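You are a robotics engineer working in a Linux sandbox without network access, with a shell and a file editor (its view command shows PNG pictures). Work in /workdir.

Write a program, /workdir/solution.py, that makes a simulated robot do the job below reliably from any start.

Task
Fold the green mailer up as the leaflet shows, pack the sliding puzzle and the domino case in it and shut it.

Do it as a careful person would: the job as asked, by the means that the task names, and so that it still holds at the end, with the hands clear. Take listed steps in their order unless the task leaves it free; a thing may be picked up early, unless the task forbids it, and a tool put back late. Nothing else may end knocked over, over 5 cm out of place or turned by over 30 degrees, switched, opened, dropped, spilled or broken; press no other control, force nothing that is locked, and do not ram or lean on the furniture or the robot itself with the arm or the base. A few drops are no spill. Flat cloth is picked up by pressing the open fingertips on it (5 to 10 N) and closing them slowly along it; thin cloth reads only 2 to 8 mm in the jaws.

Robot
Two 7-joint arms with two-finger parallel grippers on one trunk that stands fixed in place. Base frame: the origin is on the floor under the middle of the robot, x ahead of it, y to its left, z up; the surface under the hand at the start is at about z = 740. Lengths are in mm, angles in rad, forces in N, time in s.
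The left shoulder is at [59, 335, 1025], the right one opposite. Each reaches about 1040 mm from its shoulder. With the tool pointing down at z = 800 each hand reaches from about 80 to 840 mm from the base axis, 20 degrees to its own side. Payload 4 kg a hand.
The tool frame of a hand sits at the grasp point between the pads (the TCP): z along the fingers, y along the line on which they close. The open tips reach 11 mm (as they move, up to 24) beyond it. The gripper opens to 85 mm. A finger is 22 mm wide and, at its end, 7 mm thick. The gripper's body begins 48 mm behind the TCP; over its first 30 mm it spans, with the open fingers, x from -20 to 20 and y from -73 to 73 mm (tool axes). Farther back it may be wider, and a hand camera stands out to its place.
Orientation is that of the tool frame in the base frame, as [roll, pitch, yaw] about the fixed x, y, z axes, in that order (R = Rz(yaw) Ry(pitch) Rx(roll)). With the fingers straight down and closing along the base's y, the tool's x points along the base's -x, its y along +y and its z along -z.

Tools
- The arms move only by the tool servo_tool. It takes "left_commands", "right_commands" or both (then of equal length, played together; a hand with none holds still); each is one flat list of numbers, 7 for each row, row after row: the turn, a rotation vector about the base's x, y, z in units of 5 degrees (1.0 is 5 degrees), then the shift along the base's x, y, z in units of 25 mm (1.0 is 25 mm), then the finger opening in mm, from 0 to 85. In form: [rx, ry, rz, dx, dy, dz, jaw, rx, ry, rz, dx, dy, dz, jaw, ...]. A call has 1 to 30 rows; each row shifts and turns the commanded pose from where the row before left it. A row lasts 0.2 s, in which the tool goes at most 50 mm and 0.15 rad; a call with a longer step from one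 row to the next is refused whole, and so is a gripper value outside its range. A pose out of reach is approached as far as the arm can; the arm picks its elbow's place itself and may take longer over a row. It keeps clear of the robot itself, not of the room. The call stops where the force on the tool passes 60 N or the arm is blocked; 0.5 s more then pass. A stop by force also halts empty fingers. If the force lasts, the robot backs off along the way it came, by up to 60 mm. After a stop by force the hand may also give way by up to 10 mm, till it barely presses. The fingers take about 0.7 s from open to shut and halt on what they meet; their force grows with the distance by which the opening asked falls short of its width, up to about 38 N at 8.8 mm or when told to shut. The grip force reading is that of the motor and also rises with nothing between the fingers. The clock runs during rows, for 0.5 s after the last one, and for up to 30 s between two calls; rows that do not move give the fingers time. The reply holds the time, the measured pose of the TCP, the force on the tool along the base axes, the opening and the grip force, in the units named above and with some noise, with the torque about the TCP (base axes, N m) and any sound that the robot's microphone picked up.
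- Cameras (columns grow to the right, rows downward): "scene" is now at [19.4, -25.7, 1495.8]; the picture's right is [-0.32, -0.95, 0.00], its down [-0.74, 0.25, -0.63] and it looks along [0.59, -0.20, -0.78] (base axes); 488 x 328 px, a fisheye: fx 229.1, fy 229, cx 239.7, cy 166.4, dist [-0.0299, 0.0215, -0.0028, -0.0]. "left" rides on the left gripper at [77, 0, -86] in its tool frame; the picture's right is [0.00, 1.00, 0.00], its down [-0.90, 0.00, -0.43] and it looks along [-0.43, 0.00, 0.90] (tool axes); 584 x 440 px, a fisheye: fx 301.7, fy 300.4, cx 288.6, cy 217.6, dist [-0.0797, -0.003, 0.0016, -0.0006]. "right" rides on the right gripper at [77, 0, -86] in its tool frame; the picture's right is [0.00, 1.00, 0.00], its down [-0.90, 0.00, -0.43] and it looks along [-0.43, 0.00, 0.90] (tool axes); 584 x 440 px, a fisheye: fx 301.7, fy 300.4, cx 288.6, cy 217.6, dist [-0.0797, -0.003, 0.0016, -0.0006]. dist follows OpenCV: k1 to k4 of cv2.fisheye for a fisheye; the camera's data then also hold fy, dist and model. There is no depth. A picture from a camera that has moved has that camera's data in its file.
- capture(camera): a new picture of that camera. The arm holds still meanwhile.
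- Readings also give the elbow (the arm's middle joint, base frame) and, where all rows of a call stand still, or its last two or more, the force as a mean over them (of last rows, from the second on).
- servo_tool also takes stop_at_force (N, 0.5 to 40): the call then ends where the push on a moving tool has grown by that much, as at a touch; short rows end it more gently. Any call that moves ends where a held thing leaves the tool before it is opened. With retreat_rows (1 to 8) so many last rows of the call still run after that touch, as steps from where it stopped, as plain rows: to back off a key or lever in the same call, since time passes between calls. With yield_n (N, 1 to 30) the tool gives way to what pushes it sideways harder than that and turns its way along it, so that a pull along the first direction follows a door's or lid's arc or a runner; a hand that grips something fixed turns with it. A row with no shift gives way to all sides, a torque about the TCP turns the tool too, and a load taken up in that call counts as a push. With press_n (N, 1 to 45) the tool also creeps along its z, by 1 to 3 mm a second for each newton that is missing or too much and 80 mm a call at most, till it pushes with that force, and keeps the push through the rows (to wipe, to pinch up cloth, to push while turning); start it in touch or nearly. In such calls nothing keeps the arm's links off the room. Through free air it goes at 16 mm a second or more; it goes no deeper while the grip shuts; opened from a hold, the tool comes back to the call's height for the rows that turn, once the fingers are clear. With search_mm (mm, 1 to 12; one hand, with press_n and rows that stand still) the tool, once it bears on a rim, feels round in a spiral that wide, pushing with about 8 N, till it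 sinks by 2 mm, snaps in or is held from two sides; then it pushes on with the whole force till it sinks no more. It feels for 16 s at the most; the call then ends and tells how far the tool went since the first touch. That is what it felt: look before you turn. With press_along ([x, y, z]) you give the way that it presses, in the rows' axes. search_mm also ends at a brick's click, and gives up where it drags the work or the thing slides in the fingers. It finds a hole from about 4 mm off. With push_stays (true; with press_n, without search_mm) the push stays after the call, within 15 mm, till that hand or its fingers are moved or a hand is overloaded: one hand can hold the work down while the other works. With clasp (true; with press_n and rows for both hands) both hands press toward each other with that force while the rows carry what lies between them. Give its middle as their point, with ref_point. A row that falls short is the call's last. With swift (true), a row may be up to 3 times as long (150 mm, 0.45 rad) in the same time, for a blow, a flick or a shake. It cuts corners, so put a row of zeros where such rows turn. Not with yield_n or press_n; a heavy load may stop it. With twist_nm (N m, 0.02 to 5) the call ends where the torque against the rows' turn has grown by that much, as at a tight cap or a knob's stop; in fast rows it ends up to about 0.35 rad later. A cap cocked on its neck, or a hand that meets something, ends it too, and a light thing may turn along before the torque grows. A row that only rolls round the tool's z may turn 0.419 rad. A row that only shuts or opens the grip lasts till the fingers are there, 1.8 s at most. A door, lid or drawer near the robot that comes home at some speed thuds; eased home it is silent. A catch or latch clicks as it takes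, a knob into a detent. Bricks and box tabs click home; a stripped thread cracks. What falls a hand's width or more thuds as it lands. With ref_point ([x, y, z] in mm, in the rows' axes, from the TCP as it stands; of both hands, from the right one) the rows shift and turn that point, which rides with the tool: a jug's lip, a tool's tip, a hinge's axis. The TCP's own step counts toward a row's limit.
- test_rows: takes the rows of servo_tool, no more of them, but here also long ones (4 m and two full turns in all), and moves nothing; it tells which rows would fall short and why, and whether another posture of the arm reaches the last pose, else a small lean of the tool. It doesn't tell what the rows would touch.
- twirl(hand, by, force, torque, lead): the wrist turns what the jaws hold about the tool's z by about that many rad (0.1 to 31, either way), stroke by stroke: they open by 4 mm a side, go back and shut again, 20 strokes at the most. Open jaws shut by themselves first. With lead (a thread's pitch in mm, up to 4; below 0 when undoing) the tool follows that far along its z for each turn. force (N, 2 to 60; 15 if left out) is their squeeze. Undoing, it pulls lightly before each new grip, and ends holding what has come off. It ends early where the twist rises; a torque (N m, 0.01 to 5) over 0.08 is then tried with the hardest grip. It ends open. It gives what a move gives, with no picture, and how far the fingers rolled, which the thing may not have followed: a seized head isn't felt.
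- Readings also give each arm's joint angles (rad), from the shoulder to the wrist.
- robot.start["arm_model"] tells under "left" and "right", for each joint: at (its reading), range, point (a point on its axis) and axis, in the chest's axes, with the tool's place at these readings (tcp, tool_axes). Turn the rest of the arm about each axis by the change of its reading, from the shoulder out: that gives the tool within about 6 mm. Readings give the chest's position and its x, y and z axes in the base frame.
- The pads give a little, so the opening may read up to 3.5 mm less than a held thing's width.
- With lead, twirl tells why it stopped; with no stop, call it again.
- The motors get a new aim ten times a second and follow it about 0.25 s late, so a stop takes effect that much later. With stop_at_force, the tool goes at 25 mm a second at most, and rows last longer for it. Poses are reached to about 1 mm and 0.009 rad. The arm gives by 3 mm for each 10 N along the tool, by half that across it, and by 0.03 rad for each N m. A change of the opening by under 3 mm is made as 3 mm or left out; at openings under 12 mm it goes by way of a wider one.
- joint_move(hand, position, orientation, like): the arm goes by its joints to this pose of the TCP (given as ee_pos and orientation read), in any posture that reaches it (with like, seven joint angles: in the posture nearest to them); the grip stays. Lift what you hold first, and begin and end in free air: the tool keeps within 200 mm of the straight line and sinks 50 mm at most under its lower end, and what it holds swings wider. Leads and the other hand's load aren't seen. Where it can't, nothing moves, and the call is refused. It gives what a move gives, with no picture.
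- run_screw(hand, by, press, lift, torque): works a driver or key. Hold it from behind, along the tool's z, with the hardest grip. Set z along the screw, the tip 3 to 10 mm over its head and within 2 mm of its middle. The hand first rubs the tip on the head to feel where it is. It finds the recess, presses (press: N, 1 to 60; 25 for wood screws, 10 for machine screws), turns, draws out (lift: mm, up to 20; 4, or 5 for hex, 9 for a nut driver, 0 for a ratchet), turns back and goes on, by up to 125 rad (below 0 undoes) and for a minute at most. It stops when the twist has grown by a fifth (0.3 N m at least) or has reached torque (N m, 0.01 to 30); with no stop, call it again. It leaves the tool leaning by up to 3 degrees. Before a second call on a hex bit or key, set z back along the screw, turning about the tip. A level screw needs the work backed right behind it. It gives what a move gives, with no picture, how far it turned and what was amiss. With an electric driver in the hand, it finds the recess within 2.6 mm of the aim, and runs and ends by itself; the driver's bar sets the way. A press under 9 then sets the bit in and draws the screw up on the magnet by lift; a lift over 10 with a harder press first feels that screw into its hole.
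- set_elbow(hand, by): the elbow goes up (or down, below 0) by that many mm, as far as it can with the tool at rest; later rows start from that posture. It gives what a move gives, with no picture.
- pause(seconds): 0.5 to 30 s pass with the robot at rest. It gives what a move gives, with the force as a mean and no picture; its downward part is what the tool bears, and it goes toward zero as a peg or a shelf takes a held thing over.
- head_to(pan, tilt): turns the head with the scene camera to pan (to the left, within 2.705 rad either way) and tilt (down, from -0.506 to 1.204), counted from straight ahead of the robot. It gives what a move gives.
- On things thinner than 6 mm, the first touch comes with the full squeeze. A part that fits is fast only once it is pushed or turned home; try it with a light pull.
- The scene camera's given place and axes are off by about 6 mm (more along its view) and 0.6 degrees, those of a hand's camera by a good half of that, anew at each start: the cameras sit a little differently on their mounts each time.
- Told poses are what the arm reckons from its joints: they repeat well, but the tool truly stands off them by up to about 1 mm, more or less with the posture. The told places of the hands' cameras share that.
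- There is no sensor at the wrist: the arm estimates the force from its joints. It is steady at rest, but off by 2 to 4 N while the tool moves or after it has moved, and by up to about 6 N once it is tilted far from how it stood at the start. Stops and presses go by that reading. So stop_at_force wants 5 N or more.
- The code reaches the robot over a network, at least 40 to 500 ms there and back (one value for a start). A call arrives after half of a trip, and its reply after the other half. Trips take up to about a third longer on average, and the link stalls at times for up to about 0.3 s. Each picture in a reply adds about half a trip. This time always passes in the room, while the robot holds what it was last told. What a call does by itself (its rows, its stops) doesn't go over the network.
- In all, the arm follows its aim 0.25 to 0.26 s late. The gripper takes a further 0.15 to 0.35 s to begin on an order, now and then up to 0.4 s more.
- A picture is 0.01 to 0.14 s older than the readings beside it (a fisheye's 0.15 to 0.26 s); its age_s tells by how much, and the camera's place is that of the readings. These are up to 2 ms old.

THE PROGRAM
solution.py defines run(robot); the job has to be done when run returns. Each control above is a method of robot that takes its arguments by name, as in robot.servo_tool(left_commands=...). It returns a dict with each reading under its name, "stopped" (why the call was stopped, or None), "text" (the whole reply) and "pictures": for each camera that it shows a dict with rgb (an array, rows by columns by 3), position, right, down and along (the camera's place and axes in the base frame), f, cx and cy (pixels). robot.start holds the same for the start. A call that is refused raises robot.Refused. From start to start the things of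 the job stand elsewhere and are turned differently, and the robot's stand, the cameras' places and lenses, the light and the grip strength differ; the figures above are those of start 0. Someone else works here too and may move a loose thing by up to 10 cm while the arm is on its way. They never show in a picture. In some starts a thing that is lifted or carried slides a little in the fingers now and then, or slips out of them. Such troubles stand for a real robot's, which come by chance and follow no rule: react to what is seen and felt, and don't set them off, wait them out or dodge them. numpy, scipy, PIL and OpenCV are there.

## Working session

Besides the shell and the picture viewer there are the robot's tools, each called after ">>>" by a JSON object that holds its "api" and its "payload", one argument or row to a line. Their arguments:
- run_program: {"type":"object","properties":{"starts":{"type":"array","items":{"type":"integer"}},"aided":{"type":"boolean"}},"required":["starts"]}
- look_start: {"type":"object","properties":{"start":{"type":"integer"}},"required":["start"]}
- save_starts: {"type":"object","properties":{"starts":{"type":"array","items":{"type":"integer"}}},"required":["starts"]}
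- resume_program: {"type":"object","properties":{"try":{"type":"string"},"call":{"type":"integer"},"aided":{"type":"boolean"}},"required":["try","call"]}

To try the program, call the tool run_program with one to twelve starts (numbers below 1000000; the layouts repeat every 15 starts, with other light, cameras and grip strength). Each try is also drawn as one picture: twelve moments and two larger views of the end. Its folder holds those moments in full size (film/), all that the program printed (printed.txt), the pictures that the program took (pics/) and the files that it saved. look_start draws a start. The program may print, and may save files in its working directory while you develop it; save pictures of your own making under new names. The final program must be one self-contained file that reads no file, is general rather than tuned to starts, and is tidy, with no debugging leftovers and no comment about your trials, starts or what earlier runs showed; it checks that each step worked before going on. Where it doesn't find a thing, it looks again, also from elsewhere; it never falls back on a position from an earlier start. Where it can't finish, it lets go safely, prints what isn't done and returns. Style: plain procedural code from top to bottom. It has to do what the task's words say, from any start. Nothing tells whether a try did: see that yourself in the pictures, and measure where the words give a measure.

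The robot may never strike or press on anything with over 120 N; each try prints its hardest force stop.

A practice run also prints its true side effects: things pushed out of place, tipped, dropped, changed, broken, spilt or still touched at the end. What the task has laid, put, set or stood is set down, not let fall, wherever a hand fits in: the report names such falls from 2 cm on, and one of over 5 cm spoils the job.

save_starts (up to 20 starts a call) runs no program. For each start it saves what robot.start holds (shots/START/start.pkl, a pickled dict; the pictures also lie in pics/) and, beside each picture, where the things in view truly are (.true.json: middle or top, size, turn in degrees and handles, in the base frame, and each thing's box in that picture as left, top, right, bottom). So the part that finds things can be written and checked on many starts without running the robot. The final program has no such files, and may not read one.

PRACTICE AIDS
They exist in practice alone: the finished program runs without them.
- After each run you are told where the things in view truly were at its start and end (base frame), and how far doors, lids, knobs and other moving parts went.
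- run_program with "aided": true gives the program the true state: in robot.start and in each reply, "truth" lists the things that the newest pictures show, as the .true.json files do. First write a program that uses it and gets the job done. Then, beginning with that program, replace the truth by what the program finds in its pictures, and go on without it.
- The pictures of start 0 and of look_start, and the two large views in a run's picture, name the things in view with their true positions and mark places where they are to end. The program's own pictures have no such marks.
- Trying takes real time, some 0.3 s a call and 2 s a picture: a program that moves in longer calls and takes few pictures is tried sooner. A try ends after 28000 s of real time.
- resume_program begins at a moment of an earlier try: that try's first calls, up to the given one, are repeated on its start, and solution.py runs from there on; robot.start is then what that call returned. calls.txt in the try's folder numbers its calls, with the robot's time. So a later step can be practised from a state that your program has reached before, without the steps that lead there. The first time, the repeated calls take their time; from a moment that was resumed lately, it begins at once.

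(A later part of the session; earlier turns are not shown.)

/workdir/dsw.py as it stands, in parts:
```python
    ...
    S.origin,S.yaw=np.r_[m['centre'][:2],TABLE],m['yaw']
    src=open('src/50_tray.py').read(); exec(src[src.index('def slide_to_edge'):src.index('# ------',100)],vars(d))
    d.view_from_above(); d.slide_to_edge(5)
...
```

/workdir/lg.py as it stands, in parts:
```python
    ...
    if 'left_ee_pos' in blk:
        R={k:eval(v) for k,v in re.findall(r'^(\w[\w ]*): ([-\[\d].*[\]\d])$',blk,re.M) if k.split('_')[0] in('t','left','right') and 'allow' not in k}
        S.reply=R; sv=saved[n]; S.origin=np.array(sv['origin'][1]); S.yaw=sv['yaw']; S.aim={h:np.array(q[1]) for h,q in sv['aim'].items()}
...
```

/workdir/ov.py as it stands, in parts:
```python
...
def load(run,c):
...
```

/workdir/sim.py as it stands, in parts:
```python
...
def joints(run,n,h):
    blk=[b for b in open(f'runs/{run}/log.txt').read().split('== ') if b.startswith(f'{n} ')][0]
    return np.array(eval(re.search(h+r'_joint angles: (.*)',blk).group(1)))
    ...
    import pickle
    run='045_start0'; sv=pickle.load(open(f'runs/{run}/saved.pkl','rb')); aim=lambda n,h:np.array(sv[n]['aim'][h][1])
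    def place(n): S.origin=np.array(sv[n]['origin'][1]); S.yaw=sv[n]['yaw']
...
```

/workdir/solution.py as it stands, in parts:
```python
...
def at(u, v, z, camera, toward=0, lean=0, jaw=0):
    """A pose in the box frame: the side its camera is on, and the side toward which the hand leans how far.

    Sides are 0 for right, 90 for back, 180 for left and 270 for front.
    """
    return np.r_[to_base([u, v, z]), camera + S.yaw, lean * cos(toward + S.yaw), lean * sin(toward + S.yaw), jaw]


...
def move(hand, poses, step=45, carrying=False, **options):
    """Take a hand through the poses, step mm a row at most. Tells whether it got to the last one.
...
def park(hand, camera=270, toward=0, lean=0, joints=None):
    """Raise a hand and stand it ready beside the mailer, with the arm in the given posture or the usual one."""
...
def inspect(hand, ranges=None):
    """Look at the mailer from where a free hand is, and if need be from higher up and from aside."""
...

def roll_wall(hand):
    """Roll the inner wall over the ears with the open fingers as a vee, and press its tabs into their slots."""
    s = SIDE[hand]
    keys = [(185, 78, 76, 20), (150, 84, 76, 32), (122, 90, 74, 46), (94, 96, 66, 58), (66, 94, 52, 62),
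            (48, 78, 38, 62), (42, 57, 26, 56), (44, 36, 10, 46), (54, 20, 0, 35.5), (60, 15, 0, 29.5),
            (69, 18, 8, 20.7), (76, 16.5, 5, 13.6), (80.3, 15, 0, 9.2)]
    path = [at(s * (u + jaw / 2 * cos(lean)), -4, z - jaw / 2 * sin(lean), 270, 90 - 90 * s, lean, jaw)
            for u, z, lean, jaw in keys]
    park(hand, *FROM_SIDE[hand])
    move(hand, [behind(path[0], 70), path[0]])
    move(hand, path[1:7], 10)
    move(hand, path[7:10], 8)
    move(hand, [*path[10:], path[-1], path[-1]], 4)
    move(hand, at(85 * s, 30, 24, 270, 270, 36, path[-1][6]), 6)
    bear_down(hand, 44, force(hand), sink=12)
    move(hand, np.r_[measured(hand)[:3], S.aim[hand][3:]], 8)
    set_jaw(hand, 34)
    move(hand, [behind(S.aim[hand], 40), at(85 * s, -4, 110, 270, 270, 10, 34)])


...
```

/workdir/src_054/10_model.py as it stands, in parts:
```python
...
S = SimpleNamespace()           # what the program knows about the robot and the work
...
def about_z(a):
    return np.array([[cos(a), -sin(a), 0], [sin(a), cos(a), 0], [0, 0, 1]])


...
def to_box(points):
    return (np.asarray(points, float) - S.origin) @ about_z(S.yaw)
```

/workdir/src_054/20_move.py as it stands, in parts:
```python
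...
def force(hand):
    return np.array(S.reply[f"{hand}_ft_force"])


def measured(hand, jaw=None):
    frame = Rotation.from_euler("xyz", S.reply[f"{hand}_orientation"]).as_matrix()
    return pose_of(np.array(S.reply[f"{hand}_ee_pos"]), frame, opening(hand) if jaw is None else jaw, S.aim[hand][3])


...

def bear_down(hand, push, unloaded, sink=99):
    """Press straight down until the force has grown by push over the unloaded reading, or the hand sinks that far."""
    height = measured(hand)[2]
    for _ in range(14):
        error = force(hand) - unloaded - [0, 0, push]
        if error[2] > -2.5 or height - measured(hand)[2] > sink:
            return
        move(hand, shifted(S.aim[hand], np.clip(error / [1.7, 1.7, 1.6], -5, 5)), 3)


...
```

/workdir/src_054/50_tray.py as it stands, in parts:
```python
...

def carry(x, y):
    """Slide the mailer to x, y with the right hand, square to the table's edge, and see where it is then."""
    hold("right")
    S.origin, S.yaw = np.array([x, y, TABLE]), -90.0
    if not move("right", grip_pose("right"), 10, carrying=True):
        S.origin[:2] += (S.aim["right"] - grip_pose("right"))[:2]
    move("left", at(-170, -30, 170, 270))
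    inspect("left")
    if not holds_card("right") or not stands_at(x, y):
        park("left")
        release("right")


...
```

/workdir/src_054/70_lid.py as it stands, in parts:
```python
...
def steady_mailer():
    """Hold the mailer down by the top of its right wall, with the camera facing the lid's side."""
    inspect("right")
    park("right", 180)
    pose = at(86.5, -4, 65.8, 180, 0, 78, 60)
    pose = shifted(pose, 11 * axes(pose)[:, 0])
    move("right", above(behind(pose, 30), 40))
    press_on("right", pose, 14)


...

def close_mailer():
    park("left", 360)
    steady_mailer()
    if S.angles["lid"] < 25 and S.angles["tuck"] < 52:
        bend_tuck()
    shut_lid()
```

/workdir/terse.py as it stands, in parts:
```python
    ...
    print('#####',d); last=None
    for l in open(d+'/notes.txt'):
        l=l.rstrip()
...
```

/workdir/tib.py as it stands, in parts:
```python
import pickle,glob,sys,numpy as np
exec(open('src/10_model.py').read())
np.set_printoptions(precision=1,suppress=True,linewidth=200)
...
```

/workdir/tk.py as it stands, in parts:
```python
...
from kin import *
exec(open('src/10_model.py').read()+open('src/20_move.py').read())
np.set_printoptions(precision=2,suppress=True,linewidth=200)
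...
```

>>> {"api": "run_program", "payload": {
  "starts": [4023,3017],
  "aided": true
}}

```text
start 4023: the program ran to its end; ended at 958 s after 417 calls; force stops 0; side effects: none; picture: runs/055_start4023/film.png
truly, at the start (base frame, mm): green mailer middle [529.0, 142.0, 741.0], turned -67.0 degrees; sliding puzzle middle [551.0, -152.0, 754.0], turned 159.0 degrees; green mailer inside top [533.0, 144.0, 743.0], turned -67.0 degrees; domino case middle [506.0, -247.0, 754.0], turned 152.0 degrees; order board middle [527.0, -202.0, 742.0], turned 155.0 degrees; green mailer right inner wall middle [602.0, -32.0, 741.0], turned to 0.0 degrees (shut 90.0, open 0.0); green mailer right front ear middle [493.0, 9.0, 741.0], turned to -0.0 degrees (shut 90.0, open 0.0); green mailer right wall top middle [589.0, -1.0, 741.0], turned to 0.0 degrees (shut 90.0, open 0.0); green mailer left outer wall middle [483.0, 253.0, 741.0], turned to -0.0 degrees (shut 90.0, open 0.0); green mailer left wall top middle [469.0, 285.0, 741.0], turned to 0.0 degrees (shut 90.0, open 0.0); green mailer left inner wall middle [456.0, 317.0, 741.0], turned to 0.0 degrees (shut 90.0, open 0.0); green mailer left front ear middle [409.0, 210.0, 741.0], turned to -0.0 degrees (shut 90.0, open 0.0); green mailer left back ear middle [565.0, 275.0, 741.0], turned to 0.0 degrees (shut 90.0, open 0.0); green mailer right outer wall middle [576.0, 32.0, 741.0], turned to -0.0 degrees (shut 90.0, open 0.0); green mailer front wall middle [450.0, 109.0, 741.0], turned to 0.0 degrees (shut 90.0, open 0.0); green mailer back wall middle [609.0, 176.0, 741.0], turned to -0.0 degrees (shut 90.0, open 0.0)
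truly, at the end (base frame, mm): green mailer middle [573.0, 159.0, 741.0], turned -89.0 degrees; sliding puzzle middle [583.0, 125.0, 752.0], turned -90.0 degrees; green mailer inside top [577.0, 159.0, 743.0], turned -89.0 degrees; domino case middle [578.0, 194.0, 752.0], turned -88.0 degrees; order board middle [528.0, -202.0, 742.0], turned 155.0 degrees; green mailer right wall top middle [574.0, 74.0, 804.0], turned to 92.9 degrees (shut 90.0, open 0.0); green mailer left wall top middle [573.0, 244.0, 804.0], turned to 93.6 degrees (shut 90.0, open 0.0); green mailer right outer wall middle [574.0, 71.0, 773.0], turned to 89.6 degrees (shut 90.0, open 0.0); green mailer left outer wall middle [573.0, 248.0, 773.0], turned to 89.6 degrees (shut 90.0, open 0.0); green mailer right inner wall middle [574.0, 78.0, 773.0], turned to 86.5 degrees (shut 90.0, open 0.0); green mailer right lid wing middle [575.0, 84.0, 779.0], turned to 94.2 degrees (shut 90.0, open 0.0); green mailer left lid wing middle [574.0, 235.0, 779.0], turned to 94.1 degrees (shut 90.0, open 0.0); green mailer left inner wall middle [573.0, 241.0, 773.0], turned to 85.7 degrees (shut 90.0, open 0.0); green mailer lid middle [574.0, 159.0, 802.0], turned to 91.3 degrees (shut 90.0, open 0.0); green mailer back wall middle [627.0, 160.0, 773.0], turned to 91.1 degrees (shut 90.0, open 0.0); green mailer tuck flap middle [522.0, 159.0, 772.0], turned to 88.3 degrees (shut 90.0, open 0.0)
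truly, parts that move: green mailer right inner wall turns from 90 (shut) to 0 (open) degrees: 0 at the start, -0.1 to 104.6 on the way, 86.5 at the end; green mailer right front ear turns from 90 (shut) to 0 (open) degrees: -0 at the start, -25.1 to 165.2 on the way, 89.5 at the end; green mailer right wall top turns from 90 (shut) to 0 (open) degrees: 0 at the start, -0.1 to 94 on the way, 92.9 at the end; green mailer left outer wall turns from 90 (shut) to 0 (open) degrees: -0 at the start, -0 to 90.4 on the way, 89.6 at the end; green mailer left wall top turns from 90 (shut) to 0 (open) degrees: 0 at the start, -0.5 to 98.9 on the way, 93.6 at the end; green mailer left inner wall turns from 90 (shut) to 0 (open) degrees: 0 at the start, 0 to 108.8 on the way, 85.7 at the end; green mailer left front ear turns from 90 (shut) to 0 (open) degrees: -0 at the start, -25.1 to 161.5 on the way, 89.5 at the end; green mailer left back ear turns from 90 (shut) to 0 (open) degrees: 0 at the start, -27.9 to 161.9 on the way, 89.5 at the end

start 3017: the program ran to its end; ended at 1124 s after 421 calls; force stops 0; side effects: none; picture: runs/055_start3017/film.png
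truly, at the start (base frame, mm): green mailer middle [534.0, 79.0, 741.0], turned -69.0 degrees; sliding puzzle middle [510.0, -245.0, 754.0], turned -151.0 degrees; green mailer inside top [538.0, 80.0, 743.0], turned -69.0 degrees; domino case middle [554.0, -340.0, 754.0], turned -158.0 degrees; order board middle [533.0, -295.0, 742.0], turned -155.0 degrees; green mailer left front ear middle [416.0, 151.0, 741.0], turned to -0.0 degrees (shut 90.0, open 0.0); green mailer front wall middle [454.0, 48.0, 741.0], turned to 0.0 degrees (shut 90.0, open 0.0); green mailer left outer wall middle [491.0, 191.0, 741.0], turned to -0.0 degrees (shut 90.0, open 0.0); green mailer left wall top middle [479.0, 224.0, 741.0], turned to 0.0 degrees (shut 90.0, open 0.0); green mailer left inner wall middle [467.0, 256.0, 741.0], turned to 0.0 degrees (shut 90.0, open 0.0); green mailer left back ear middle [574.0, 211.0, 741.0], turned to 0.0 degrees (shut 90.0, open 0.0); green mailer back wall middle [614.0, 109.0, 741.0], turned to -0.0 degrees (shut 90.0, open 0.0); green mailer right front ear middle [494.0, -53.0, 741.0], turned to -0.0 degrees (shut 90.0, open 0.0); orange t-shirt middle [811.0, -472.0, 776.0], its own corners (two of the hem, then the upper outer ends) [[816.0, -551.0, 745.0], [807.0, -479.0, 745.0], [909.0, -422.0, 745.0], [734.0, -526.0, 745.0]], the middle of its top edge [834.0, -388.0, 749.0], 21% lying open; green mailer right inner wall middle [601.0, -98.0, 741.0], turned to 0.0 degrees (shut 90.0, open 0.0); green mailer right outer wall middle [577.0, -33.0, 741.0], turned to -0.0 degrees (shut 90.0, open 0.0)
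truly, at the end (base frame, mm): green mailer middle [577.0, 160.0, 741.0], turned -91.0 degrees; sliding puzzle middle [582.0, 125.0, 752.0], turned -91.0 degrees; green mailer inside top [581.0, 160.0, 743.0], turned -91.0 degrees; domino case middle [582.0, 196.0, 752.0], turned -90.0 degrees; green mailer right wall top middle [576.0, 75.0, 804.0], turned to 91.6 degrees (shut 90.0, open 0.0); green mailer left wall top middle [578.0, 245.0, 804.0], turned to 92.9 degrees (shut 90.0, open 0.0); order board middle [533.0, -295.0, 742.0], turned -155.0 degrees; green mailer right outer wall middle [576.0, 72.0, 773.0], turned to 89.6 degrees (shut 90.0, open 0.0); green mailer left outer wall middle [578.0, 249.0, 773.0], turned to 89.6 degrees (shut 90.0, open 0.0); green mailer right inner wall middle [576.0, 79.0, 773.0], turned to 87.8 degrees (shut 90.0, open 0.0); green mailer right lid wing middle [577.0, 85.0, 779.0], turned to 94.6 degrees (shut 90.0, open 0.0); green mailer left inner wall middle [578.0, 242.0, 773.0], turned to 86.5 degrees (shut 90.0, open 0.0); green mailer left lid wing middle [579.0, 235.0, 779.0], turned to 95.4 degrees (shut 90.0, open 0.0); green mailer lid middle [577.0, 160.0, 802.0], turned to 91.3 degrees (shut 90.0, open 0.0); green mailer back wall middle [631.0, 160.0, 773.0], turned to 91.1 degrees (shut 90.0, open 0.0); green mailer tuck flap middle [525.0, 161.0, 772.0], turned to 88.3 degrees (shut 90.0, open 0.0)
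truly, parts that move: green mailer left front ear turns from 90 (shut) to 0 (open) degrees: -0 at the start, -27.8 to 163.8 on the way, 89.5 at the end; green mailer front wall turns from 90 (shut) to 0 (open) degrees: 0 at the start, 0 to 146.3 on the way, 89.3 at the end; green mailer left outer wall turns from 90 (shut) to 0 (open) degrees: -0 at the start, -0 to 90.4 on the way, 89.6 at the end; green mailer left wall top turns from 90 (shut) to 0 (open) degrees: 0 at the start, -0.5 to 99.1 on the way, 92.9 at the end; green mailer left inner wall turns from 90 (shut) to 0 (open) degrees: 0 at the start, 0 to 100.1 on the way, 86.5 at the end; green mailer left back ear turns from 90 (shut) to 0 (open) degrees: 0 at the start, -26.8 to 158.5 on the way, 89.5 at the end; green mailer back wall turns from 90 (shut) to 0 (open) degrees: -0 at the start, -0 to 146 on the way, 91.1 at the end; green mailer right front ear turns from 90 (shut) to 0 (open) degrees: -0 at the start, -27.8 to 163.3 on the way, 89.5 at the end
```

```bash
cd /workdir && cp final_054.py solution.py && grep -h -E "palm|steady_mailer>" runs/055*/notes.txt | cut -c1-235; cat > troll.py <<'EOF'
import sys,re,glob,pickle,numpy as np
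exec(open('src/10_model.py').read()+open('src/20_move.py').read())
np.set_printoptions(precision=1,suppress=True,linewidth=200)
for d in sorted(glob.glob('runs/05[0-35]*')):
    saved=pickle.load(open(d+'/saved.pkl','rb')); notes=open(d+'/notes.txt').read(); rows=[]
    for blk in open(d+'/log.txt').read().split('== ')[1:]:
        w=blk.split()
        if not w[0].isdigit() or 'roll_wall' not in w[2] or 'park' in w[2] or 'right_commands' not in blk.split('\n')[0]: continue
        R={k:eval(v) for k,v in re.findall(r'^(\w[\w ]*): ([-\[\d].*[\]\d])$',blk,re.M) if k.split('_')[0] in('t','left','right') and 'allow' not in k}
        n=int(w[0]); S.reply=R; sv=saved[n]; S.origin=np.array(sv['origin'][1]); S.yaw=sv['yaw']; S.aim={h:np.array(q[1]) for h,q in sv['aim'].items()}
        rows.append((n,w[2].split('>')[-1],to_box(measured('right')[:3]),force('right')@about_z(S.yaw),'click' in blk))
    b=[r for r in rows if r[1]=='bear_down']
    if not b: continue
    pre=[r for r in rows if r[0]<b[0][0]][-1]
    e0=re.findall(r'\[(\d+)\] fold_ears>inspect r .*? err (\[.*?\]) (\S+)',notes)[-1]; e1=re.search(r'fold_side_wall>inspect r .*? err (\[.*?\]) (\S+).* bw=(\S+).* rwt=(\S+)',notes)
    print(d[5:].replace('_start','/'),'err',e0[1],e0[2],'| pre',pre[2],pre[3],'| end',b[-1][2],round(b[-1][3][2]),'| click',[r[0]-b[0][0] for r in rows if r[4]],len(b),'| rwt',e1.group(4)[3:])
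EOF
python3 troll.py
```

```text
[191] before palm fw=89 bw=82 lfe=94 lbe=91 low=1 rfe=90 rbe=90 row=90 rwt=65 riw=115 | box [0.1 0.4 2. ] -90.0 0 | l [-20.8 -53.9  30.6] F [-0.5  1.7  1. ] op 3.3 24.3 | r [84.6 30.  23.9] F [-2.4 -2.  -0.7] op 9.6 1.3
[204] after palm fw=90 bw=88 lfe=94 lbe=91 rfe=90 rbe=90 row=90 rwt=92 riw=88 | box [-0.9  0.4  2. ] -89.0 0 | l [-20.8 -54.6  30.8] F [-0.2  1.1  1.5] op 3.3 24.4 | r [83.6 31.  11.9] F [-0.5 -2.7 38.3] op 9.9 2.7
[250] before palm fw=90 bw=89 lfe=90 lbe=90 low=90 lwt=80 liw=100 lw=1 rfe=90 row=90 rwt=92 riw=88 | box [-0.8  0.9  2. ] -90.0 0 | l [-85.2  25.5  22.3] F [ 0.5 -3.5 -2.5] op 9.6 1.2 | r [ 20.4 -53.   31.2] F [1.2 1.5 0. ] op 3.3 24.1
[256] after palm fw=90 bw=89 lfe=90 lbe=90 low=90 lwt=86 liw=94 lw=1 rfe=90 row=90 rwt=92 riw=88 | box [-0.8  1.9  2. ] -90.0 0 | l [-85.5  26.7  10.2] F [-0.6 -6.  14.8] op 9.6 0.9 | r [ 20.2 -52.9  31. ] F [-0.   2.1 -0.1] op 2.6 24.
[386] steady_mailer>inspect r True 0.99 [577.2 156.2] -90.0 err [3.8 1.2] 0.0 fw=90/90 bw=91/90 lfe=92 lbe=91 low=90 lwt=90/93 liw=90 lw=96/95 rfe=92/90 rbe=92/90 row=91/90 rwt=91/92 riw=90/88 rw=97/95
[188] before palm fw=89 bw=84 lfe=93 lbe=92 low=1 rfe=90 rbe=90 row=90 rwt=77 riw=103 | box [0.2 6.3 3. ] -89.0 1 | l [-21.  -48.8  31.7] F [-0.7  0.1 -0.7] op 3.2 35.8 | r [85.  28.6 24.2] F [ 1.7  2.  -1.3] op 10.0 2.3
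[197] after palm fw=89 bw=88 lfe=93 lbe=92 low=1 rfe=90 rbe=90 row=90 rwt=93 riw=88 | box [-0.8  5.3  2. ] -89.0 1 | l [-21.7 -49.6  30.4] F [-0.7  0.2 -5.8] op 2.8 35.4 | r [84.2 26.6 12.1] F [ 3.8  0.7 33.2] op 9.5 2.8
[243] before palm fw=89 bw=88 lfe=90 lbe=90 low=90 lwt=75 liw=105 lw=1 rfe=90 row=90 rwt=93 riw=86 | box [0.9 7.3 4. ] -92.0 1 | l [-83.4  24.3  21.3] F [ 1.8 -6.1 -2.5] op 10.0 5.1 | r [ 19.1 -48.3  32.4] F [-2.6  6.4  0.9] op 3.2 35.
[252] after palm fw=89 bw=89 lfe=90 lbe=90 low=90 lwt=95 liw=86 lw=1 rfe=90 row=90 rwt=93 riw=86 | box [1.9 6.3 2. ] -92.0 0 | l [-82.5  28.3  12.6] F [-0.1 -8.9 42.7] op 10.0 4.5 | r [ 20.1 -49.2  30.5] F [-3.4  7.3 -0.8] op 3.2 35.7
[382] steady_mailer>inspect r True 0.90 [575.8 156.9] -90.1 err [2.1 0.8] -0.1 fw=89/90 bw=90/90 lfe=92 lbe=92 low=89 lwt=90/94 liw=90 lw=95/94 rfe=92/90 rbe=92/90 row=90/90 rwt=91/93 riw=90/86 rw=95/94
050/1 err [-0.9  0.2] -0.1 | pre [81.3 20.8 22.1] [  1.9 -12.1   0.8] | end [80.7 22.4 14.2] 46 | click [5] 8 | rwt 86
050/13 err [ 1.2 -1.1] -0.1 | pre [82.2 20.9 21. ] [  1.8 -10.9  -2.1] | end [81.7 25.8 11.9] 40 | click [4] 9 | rwt 91
050/9 err [-0.8  1. ] -0.8 | pre [84.1 27.4 23.4] [-1.5 -6.   0.2] | end [82.7 31.  13.1] 42 | click [2] 9 | rwt 93
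051/0 err [-2.2 -1. ] 0.2 | pre [84.4 28.2 23.1] [-1.  -2.6 -1.2] | end [84.  29.6 11.9] 43 | click [2] 8 | rwt 94
051/12 err [-0.3 -0.2] -0.1 | pre [82.2 25.4 22.7] [ 1.3 -5.8  0.2] | end [80.9 26.5 13. ] 42 | click [5] 8 | rwt 86
051/2 err [-1.4 -1.2] 0.6 | pre [86.7 31.  23.5] [ 0.8  1.8 -1.1] | end [85.7 30.5 11.9] 42 | click [3] 8 | rwt 94
051/3 err [0.6 0.1] 0.5 | pre [84.2 28.9 24.1] [-0.5 -3.9 -0.6] | end [84.2 31.1 11.8] 44 | click [2] 8 | rwt 94
051/6 err [-1.4  0.8] 0.1 | pre [84.5 30.4 24.3] [-1.4 -1.5  0.4] | end [83.8 30.3 12.3] 44 | click [5] 9 | rwt 94
051/7 err [-1.1 -0.5] 0.5 | pre [85.9 30.5 24.8] [ 1.9 -2.4  0.5] | end [84.2 29.4 12.5] 34 | click [4] 8 | rwt 92
052/20 err [-0.5 -0.2] 0.2 | pre [83.8 28.2 24.3] [-3.9 -2.4 -0.9] | end [83.7 29.9 12.1] 36 | click [2] 7 | rwt 92
052/21 err [-1.2 -0.5] -0.2 | pre [83.3 27.5 23.9] [-0.4 -6.1  1. ] | end [81.6 32.6 12.7] 43 | click [4] 9 | rwt 93
052/22 err [ 0.4 -2.2] -0.4 | pre [83.6 28.5 24.3] [ 0.6 -3.6 -2.6] | end [83.1 33.1 12.1] 41 | click [2] 8 | rwt 93
052/23 err [-0.2 -0.7] 0.6 | pre [84.9 30.  23.9] [-0.2 -2.6 -0.1] | end [85.6 29.7 12.7] 44 | click [4] 9 | rwt 94
052/25 err [-0.7  0.7] -0.6 | pre [81.9 21.6 20.7] [-0.3 -9.1 -2.2] | end [80.9 22.6 14.2] 40 | click [6] 8 | rwt 82
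052/26 err [-1.5 -0.8] 0.4 | pre [84.6 29.7 24. ] [-0.5 -4.4  1. ] | end [84.3 31.2 11.8] 45 | click [3] 8 | rwt 94
052/29 err [-1.2  0.7] 0.3 | pre [83.6 27.8 23.6] [-0.7 -4.6 -2.9] | end [82.5 31.2 12.7] 40 | click [2] 8 | rwt 93
052/42 err [-1.6  0.3] 0.2 | pre [85.1 30.  23.5] [ 2.9 -0.5  1.7] | end [85.2 31.  12.4] 44 | click [4] 8 | rwt 93
053/31 err [-1.2  0.5] 0.2 | pre [84.6 30.7 24.4] [ 3.3 -0.8  0. ] | end [84.6 30.7 12.4] 41 | click [3] 8 | rwt 93
053/34 err [0.5 1.5] -0.3 | pre [83.5 26.6 22.9] [-3.1 -8.2  3. ] | end [82.7 30.  12.7] 47 | click [2] 8 | rwt 93
053/39 err [-0.   0.9] -0.6 | pre [84.7 27.4 23.3] [-3.4 -2.9 -0.8] | end [83.7 27.1 10.9] 38 | click [5] 8 | rwt 90
053/43 err [-3.  -1.4] 0.9 | pre [84.4 28.4 23.7] [ 2.  -4.5  0.5] | end [83.2 31.2 12.9] 45 | click [2] 10 | rwt 93
055/3017 err [-0.1  0.6] -0.7 | pre [84.6 30.  23.9] [-2.4 -2.  -0.7] | end [83.6 31.  11.9] 38 | click [5] 11 | rwt 92
055/4023 err [-0.1 -1.3] 0.3 | pre [85.  28.6 24.2] [ 1.7  2.  -1.3] | end [84.2 26.6 12.1] 33 | click [2] 7 | rwt 92
```

```bash
cd /workdir && python3 - <<'EOF'
import re,glob,numpy as np
np.set_printoptions(precision=1,suppress=True,linewidth=200)
G={}
for d in sorted(glob.glob('runs/05[235]*')):
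    st=''
    for l in open(d+'/notes.txt'):
        m=re.match(r'\[\d+\] ===== (.*) t',l)
        if m: st=m.group(1)
        m=re.match(r'\[\d+\] (\S+) ([lr]) True \S+ \[.*?\] \S+ err \[(.*?)\] (\S+)',l)
        if m and ('wing' in st or 'lid' in st or 'domino' in st): G.setdefault((st,m.group(1),m.group(2)),[]).append([*map(float,m.group(3).split()),float(m.group(4))])
for k,v in G.items():
    v=np.array(v); print(k,len(v),'mean',v.mean(0),'sd',v.std(0),'u range',v[:,0].min(),v[:,0].max())
EOF
```

```text
('pack the sliding puzzle', 'carry>inspect', 'l') 14 mean [ 0.1 -0.6 -0.2] sd [0.8 1.3 0.4] u range -1.0 1.3
('pack the sliding puzzle', 'carry_in>inspect', 'l') 15 mean [ 0.2 -0.4 -0. ] sd [0.9 1.3 0.5] u range -1.5 1.8
('pack the sliding puzzle', 'in_box>inspect', 'r') 34 mean [-0.   0.7 -0. ] sd [1.  1.  0.5] u range -1.5 1.8
('pack the domino case', 'carry_in>inspect', 'l') 15 mean [ 0.2 -0.3 -0.1] sd [0.9 1.3 0.4] u range -2.0 1.5
('pack the domino case', 'in_box>inspect', 'r') 25 mean [-0.2  1.1 -0.1] sd [1.  0.9 0.5] u range -2.1 1.4
('fold the left wing', 'hold>inspect', 'r') 14 mean [-0.4  0.1  0.1] sd [1.3 0.8 0.5] u range -2.2 1.3
('fold the left wing', 'carry>inspect', 'l') 14 mean [ 0.2  0.1 -0.1] sd [0.6 1.2 0.4] u range -0.8 1.7
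('fold the left wing', 'fold_wing>inspect', 'l') 14 mean [-0.7  1.2 -0.1] sd [0.9 0.6 0.3] u range -2.9 0.9
('fold the right wing', 'hold>inspect', 'l') 14 mean [ 0.8  0.6 -0.2] sd [0.8 0.9 0.3] u range -0.6 2.2
('fold the right wing', 'fold_wing>inspect', 'r') 14 mean [1.4 1.1 0.1] sd [1.6 1.2 0.4] u range -0.9 4.5
('shut the lid', 'steady_mailer>inspect', 'r') 15 mean [ 1.7  1.5 -0.1] sd [1.5 1.1 0.6] u range -0.9 4.8
('shut the lid', 'close_mailer>bend_tuck', 'r') 14 mean [-1.   1.8  0.2] sd [1.2 1.  0.4] u range -3.4 1.0
('shut the lid', 'shut_lid>inspect', 'l') 8 mean [ 4.7  1.3 -0.3] sd [1.5 0.5 0.4] u range 2.0 6.1
('shut the lid', 'close_mailer>shut_lid', 'r') 14 mean [-1.   2.1 -0.1] sd [1.1 0.7 0.4] u range -3.1 1.3
('shut the lid', 'view_from_above>inspect', 'l') 1 mean [ 0.3 -0.5  0.5] sd [0. 0. 0.] u range 0.3 0.3
```

```bash
cd /workdir && python3 - <<'EOF'
def sub(f,a,b):
    s=open(f).read(); assert s.count(a)==1,(f,a,s.count(a)); open(f,'w').write(s.replace(a,b))
sub('src/70_lid.py','''    inspect("right")
    park("right", 180)
    pose = at(86.5''','''    pose = at(86.5''')
sub('src/70_lid.py','''def close_mailer():
    park("left", 360)
''','''def close_mailer():
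    park("right", 180)
    view_from_side()
    park("left", 360)
''')
sub('src/50_tray.py','''    move("left", at(-170, -30, 170, 270))
    inspect("left")
''','''    view_from_side()
''')
sub('src/50_tray.py','''def carry(x, y):''','''def view_from_side():
    move("left", at(-170, -30, 170, 270))
    inspect("left")


def carry(x, y):''')
EOF
timeout 550 python3 dry.py 510 200 2>&1 | tail -7 | cut -c1-150; ./mk2.sh final; cp solution.py final_056.py; cp -r src src_056; diff final_054.py solution.py; awk 'length>120' solution.py; grep -n -i -E "#[^-]*$" solution.py | grep -v -- "-----" | cut -c1-140
```

```text
-- pack the sliding puzzle t=525
-- pack the domino case t=560
-- fold the left wing t=615
! l park>swing                             j7 0.04 err 0 body 493 sw 48..48 [-0.7, 0.9, -1.1, 1.0, 0.7, 1.6, 3.0]
-- fold the right wing t=667
-- shut the lid t=730
-- clear the hands t=742
823a824,828
> def view_from_side():
>     move("left", at(-170, -30, 170, 270))
>     inspect("left")
> 
> 
830,831c835
<     move("left", at(-170, -30, 170, 270))
<     inspect("left")
---
>     view_from_side()
1217,1218d1220
<     inspect("right")
<     park("right", 180)
1275a1278,1279
>     park("right", 180)
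>     view_from_side()
18:CARD = 2.6                      # thickness of the card
19:ITEMS = {"sliding puzzle": (56, 56), "domino case": (42, 84)}      # width and length
23:S = SimpleNamespace()           # what the program knows about the robot and the work
323:# How a hand is parked for leaning work: its camera's side, the side and angle of its lean, and the posture from
324:# which the arm gets through that work clear of its joint limits and of the trunk.
```

```bash
cd /workdir && cmp solution.py final_056.py && wc -l solution.py && python3 -c "import ast;ast.parse(open('solution.py').read())" && diff final_054.py final_056.py
```

```text
1352 solution.py
823a824,828
> def view_from_side():
>     move("left", at(-170, -30, 170, 270))
>     inspect("left")
> 
> 
830,831c835
<     move("left", at(-170, -30, 170, 270))
<     inspect("left")
---
>     view_from_side()
1217,1218d1220
<     inspect("right")
<     park("right", 180)
1275a1278,1279
>     park("right", 180)
>     view_from_side()
```

>>> {"api": "run_program", "payload": {
  "starts": [1015,2021,3027,4033,5039,6002,7008,8013,9009,10050],
  "aided": false
}}

```text
start 1015: the program ran to its end; ended at 969 s after 420 calls; force stops 0; side effects: none; picture: runs/056_start1015/film.png
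truly, at the start (base frame, mm): green mailer middle [570.0, 79.0, 741.0], turned -84.0 degrees; sliding puzzle middle [645.0, -267.0, 754.0], turned -89.0 degrees; green mailer inside top [574.0, 79.0, 743.0], turned -84.0 degrees; domino case middle [749.0, -273.0, 754.0], turned -96.0 degrees; green mailer left front ear middle [475.0, 179.0, 741.0], turned to -0.0 degrees (shut 90.0, open 0.0); green mailer left outer wall middle [558.0, 198.0, 741.0], turned to -0.0 degrees (shut 90.0, open 0.0); green mailer left wall top middle [555.0, 233.0, 741.0], turned to 0.0 degrees (shut 90.0, open 0.0); green mailer left inner wall middle [551.0, 267.0, 741.0], turned to 0.0 degrees (shut 90.0, open 0.0); green mailer right inner wall middle [588.0, -110.0, 741.0], turned to 0.0 degrees (shut 90.0, open 0.0); green mailer front wall middle [485.0, 70.0, 741.0], turned to 0.0 degrees (shut 90.0, open 0.0); green mailer left back ear middle [643.0, 195.0, 741.0], turned to 0.0 degrees (shut 90.0, open 0.0); green mailer right wall top middle [585.0, -76.0, 741.0], turned to 0.0 degrees (shut 90.0, open 0.0); green mailer right front ear middle [496.0, -38.0, 741.0], turned to -0.0 degrees (shut 90.0, open 0.0); order board middle [700.0, -270.0, 742.0], turned -93.0 degrees; green mailer right outer wall middle [582.0, -41.0, 741.0], turned to -0.0 degrees (shut 90.0, open 0.0); green mailer back wall middle [656.0, 87.0, 741.0], turned to -0.0 degrees (shut 90.0, open 0.0)
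truly, at the end (base frame, mm): green mailer middle [573.0, 158.0, 741.0], turned -89.0 degrees; sliding puzzle middle [583.0, 124.0, 752.0], turned -88.0 degrees; green mailer inside top [577.0, 158.0, 743.0], turned -89.0 degrees; domino case middle [578.0, 193.0, 752.0], turned -87.0 degrees; green mailer right wall top middle [575.0, 73.0, 804.0], turned to 93.3 degrees (shut 90.0, open 0.0); green mailer left wall top middle [570.0, 243.0, 804.0], turned to 93.3 degrees (shut 90.0, open 0.0); order board middle [699.0, -270.0, 742.0], turned -93.0 degrees; green mailer right outer wall middle [575.0, 69.0, 773.0], turned to 89.6 degrees (shut 90.0, open 0.0); green mailer right inner wall middle [575.0, 76.0, 773.0], turned to 86.0 degrees (shut 90.0, open 0.0); green mailer left outer wall middle [570.0, 246.0, 773.0], turned to 89.6 degrees (shut 90.0, open 0.0); green mailer right lid wing middle [575.0, 83.0, 779.0], turned to 95.6 degrees (shut 90.0, open 0.0); green mailer left inner wall middle [570.0, 239.0, 773.0], turned to 86.0 degrees (shut 90.0, open 0.0); green mailer left lid wing middle [572.0, 233.0, 779.0], turned to 94.9 degrees (shut 90.0, open 0.0); green mailer lid middle [573.0, 158.0, 802.0], turned to 91.3 degrees (shut 90.0, open 0.0); green mailer back wall middle [626.0, 159.0, 773.0], turned to 91.1 degrees (shut 90.0, open 0.0); green mailer tuck flap middle [521.0, 156.0, 772.0], turned to 88.3 degrees (shut 90.0, open 0.0)
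truly, parts that move: green mailer left front ear turns from 90 (shut) to 0 (open) degrees: -0 at the start, -23.2 to 162.3 on the way, 89.5 at the end; green mailer left outer wall turns from 90 (shut) to 0 (open) degrees: -0 at the start, -0 to 90.4 on the way, 89.6 at the end; green mailer left wall top turns from 90 (shut) to 0 (open) degrees: 0 at the start, -0.4 to 99.1 on the way, 93.3 at the end; green mailer left inner wall turns from 90 (shut) to 0 (open) degrees: 0 at the start, 0 to 99.9 on the way, 86 at the end; green mailer right inner wall turns from 90 (shut) to 0 (open) degrees: 0 at the start, -0.1 to 113.5 on the way, 86 at the end; green mailer front wall turns from 90 (shut) to 0 (open) degrees: 0 at the start, 0 to 144.7 on the way, 89.2 at the end; green mailer left back ear turns from 90 (shut) to 0 (open) degrees: 0 at the start, -25.9 to 160.7 on the way, 89.5 at the end; green mailer right wall top turns from 90 (shut) to 0 (open) degrees: 0 at the start, -0.1 to 94.6 on the way, 93.3 at the end
The mailer is folded, packed and shut.

start 2021: the program ran to its end; ended at 1084 s after 417 calls; force stops 0; side effects: none; picture: runs/056_start2021/film.png
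truly, at the start (base frame, mm): green mailer middle [519.0, 85.0, 741.0], turned -102.0 degrees; sliding puzzle middle [687.0, -239.0, 754.0], turned 12.0 degrees; green mailer inside top [523.0, 84.0, 743.0], turned -102.0 degrees; domino case middle [672.0, -135.0, 754.0], turned 5.0 degrees; green mailer left front ear middle [458.0, 209.0, 741.0], turned to -0.0 degrees (shut 90.0, open 0.0); green mailer left outer wall middle [543.0, 203.0, 741.0], turned to -0.0 degrees (shut 90.0, open 0.0); green mailer left wall top middle [551.0, 237.0, 741.0], turned to 0.0 degrees (shut 90.0, open 0.0); green mailer left inner wall middle [557.0, 270.0, 741.0], turned to 0.0 degrees (shut 90.0, open 0.0); green mailer right inner wall middle [481.0, -100.0, 741.0], turned to 0.0 degrees (shut 90.0, open 0.0); green mailer right wall top middle [488.0, -67.0, 741.0], turned to 0.0 degrees (shut 90.0, open 0.0); green mailer front wall middle [435.0, 102.0, 741.0], turned to 0.0 degrees (shut 90.0, open 0.0); green mailer left back ear middle [624.0, 175.0, 741.0], turned to 0.0 degrees (shut 90.0, open 0.0); green mailer right outer wall middle [495.0, -33.0, 741.0], turned to -0.0 degrees (shut 90.0, open 0.0); green mailer right back ear middle [580.0, -39.0, 741.0], turned to 0.0 degrees (shut 90.0, open 0.0); order board middle [679.0, -186.0, 742.0], turned 8.0 degrees; green mailer back wall middle [604.0, 68.0, 741.0], turned to -0.0 degrees (shut 90.0, open 0.0)
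truly, at the end (base frame, mm): green mailer middle [576.0, 160.0, 741.0], turned -91.0 degrees; sliding puzzle middle [581.0, 126.0, 752.0], turned 89.0 degrees; green mailer inside top [580.0, 160.0, 743.0], turned -91.0 degrees; domino case middle [580.0, 195.0, 752.0], turned 89.0 degrees; order board middle [684.0, -185.0, 742.0], turned 9.0 degrees; green mailer right wall top middle [575.0, 75.0, 804.0], turned to 91.6 degrees (shut 90.0, open 0.0); green mailer left wall top middle [577.0, 246.0, 804.0], turned to 93.6 degrees (shut 90.0, open 0.0); green mailer right outer wall middle [575.0, 72.0, 773.0], turned to 89.6 degrees (shut 90.0, open 0.0); green mailer left outer wall middle [577.0, 249.0, 773.0], turned to 89.6 degrees (shut 90.0, open 0.0); green mailer right inner wall middle [576.0, 79.0, 773.0], turned to 87.7 degrees (shut 90.0, open 0.0); green mailer right lid wing middle [577.0, 85.0, 779.0], turned to 94.3 degrees (shut 90.0, open 0.0); green mailer left inner wall middle [577.0, 242.0, 773.0], turned to 85.8 degrees (shut 90.0, open 0.0); green mailer left lid wing middle [578.0, 235.0, 779.0], turned to 95.8 degrees (shut 90.0, open 0.0); green mailer lid middle [577.0, 160.0, 802.0], turned to 91.3 degrees (shut 90.0, open 0.0); green mailer back wall middle [630.0, 160.0, 773.0], turned to 91.0 degrees (shut 90.0, open 0.0); green mailer tuck flap middle [524.0, 161.0, 772.0], turned to 88.2 degrees (shut 90.0, open 0.0)
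truly, parts that move: green mailer left front ear turns from 90 (shut) to 0 (open) degrees: -0 at the start, -22.6 to 166 on the way, 89.5 at the end; green mailer left outer wall turns from 90 (shut) to 0 (open) degrees: -0 at the start, -0 to 90.4 on the way, 89.6 at the end; green mailer left wall top turns from 90 (shut) to 0 (open) degrees: 0 at the start, -0.5 to 98.4 on the way, 93.6 at the end; green mailer left inner wall turns from 90 (shut) to 0 (open) degrees: 0 at the start, 0 to 109.8 on the way, 85.8 at the end; green mailer right inner wall turns from 90 (shut) to 0 (open) degrees: 0 at the start, 0 to 108.6 on the way, 87.7 at the end; green mailer right wall top turns from 90 (shut) to 0 (open) degrees: 0 at the start, 0 to 92.7 on the way, 91.6 at the end; green mailer front wall turns from 90 (shut) to 0 (open) degrees: 0 at the start, 0 to 144.5 on the way, 89.3 at the end; green mailer left back ear turns from 90 (shut) to 0 (open) degrees: 0 at the start, -27.6 to 159.7 on the way, 89.5 at the end
The mailer is folded, packed and shut.

start 3027: the program ran to its end; ended at 1029 s after 402 calls; force stops 0; side effects: none; picture: runs/056_start3027/film.png
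truly, at the start (base frame, mm): green mailer middle [545.0, 236.0, 741.0], turned -81.0 degrees; sliding puzzle middle [526.0, -179.0, 754.0], turned 21.0 degrees; green mailer inside top [549.0, 236.0, 743.0], turned -81.0 degrees; domino case middle [495.0, -79.0, 754.0], turned 14.0 degrees; green mailer left front ear middle [443.0, 329.0, 741.0], turned to -0.0 degrees (shut 90.0, open 0.0); green mailer front wall middle [460.0, 221.0, 741.0], turned to 0.0 degrees (shut 90.0, open 0.0); green mailer left outer wall middle [525.0, 354.0, 741.0], turned to -0.0 degrees (shut 90.0, open 0.0); order board middle [510.0, -127.0, 742.0], turned 17.0 degrees; green mailer left wall top middle [519.0, 388.0, 741.0], turned to 0.0 degrees (shut 90.0, open 0.0); green mailer left inner wall middle [514.0, 422.0, 741.0], turned to 0.0 degrees (shut 90.0, open 0.0); green mailer left back ear middle [610.0, 357.0, 741.0], turned to 0.0 degrees (shut 90.0, open 0.0); green mailer back wall middle [630.0, 250.0, 741.0], turned to -0.0 degrees (shut 90.0, open 0.0); green mailer right front ear middle [479.0, 114.0, 741.0], turned to -0.0 degrees (shut 90.0, open 0.0); green mailer right outer wall middle [564.0, 117.0, 741.0], turned to -0.0 degrees (shut 90.0, open 0.0); green mailer right wall top middle [570.0, 83.0, 741.0], turned to 0.0 degrees (shut 90.0, open 0.0); green mailer right back ear middle [646.0, 142.0, 741.0], turned to 0.0 degrees (shut 90.0, open 0.0)
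truly, at the end (base frame, mm): green mailer middle [569.0, 163.0, 741.0], turned -86.0 degrees; sliding puzzle middle [574.0, 125.0, 752.0], turned 93.0 degrees; green mailer inside top [573.0, 163.0, 743.0], turned -86.0 degrees; domino case middle [569.0, 195.0, 752.0], turned -86.0 degrees; order board middle [512.0, -126.0, 742.0], turned 18.0 degrees; green mailer left wall top middle [564.0, 248.0, 804.0], turned to 93.6 degrees (shut 90.0, open 0.0); green mailer right wall top middle [574.0, 78.0, 805.0], turned to 88.4 degrees (shut 90.0, open 0.0); green mailer left outer wall middle [564.0, 252.0, 773.0], turned to 89.6 degrees (shut 90.0, open 0.0); green mailer right outer wall middle [575.0, 75.0, 773.0], turned to 89.6 degrees (shut 90.0, open 0.0); green mailer left inner wall middle [564.0, 244.0, 773.0], turned to 85.8 degrees (shut 90.0, open 0.0); green mailer left lid wing middle [565.0, 238.0, 779.0], turned to 95.4 degrees (shut 90.0, open 0.0); green mailer right inner wall middle [574.0, 82.0, 774.0], turned to 90.9 degrees (shut 90.0, open 0.0); green mailer right lid wing middle [575.0, 88.0, 779.0], turned to 94.0 degrees (shut 90.0, open 0.0); green mailer lid middle [569.0, 163.0, 802.0], turned to 91.3 degrees (shut 90.0, open 0.0); orange t-shirt middle [811.0, -322.0, 776.0], its own corners (two of the hem, then the upper outer ends) [[815.0, -401.0, 745.0], [807.0, -329.0, 745.0], [909.0, -272.0, 745.0], [734.0, -376.0, 745.0]], the middle of its top edge [834.0, -238.0, 749.0], 21% lying open; laundry bin middle [820.0, -325.0, 782.0], turned 0.0 degrees
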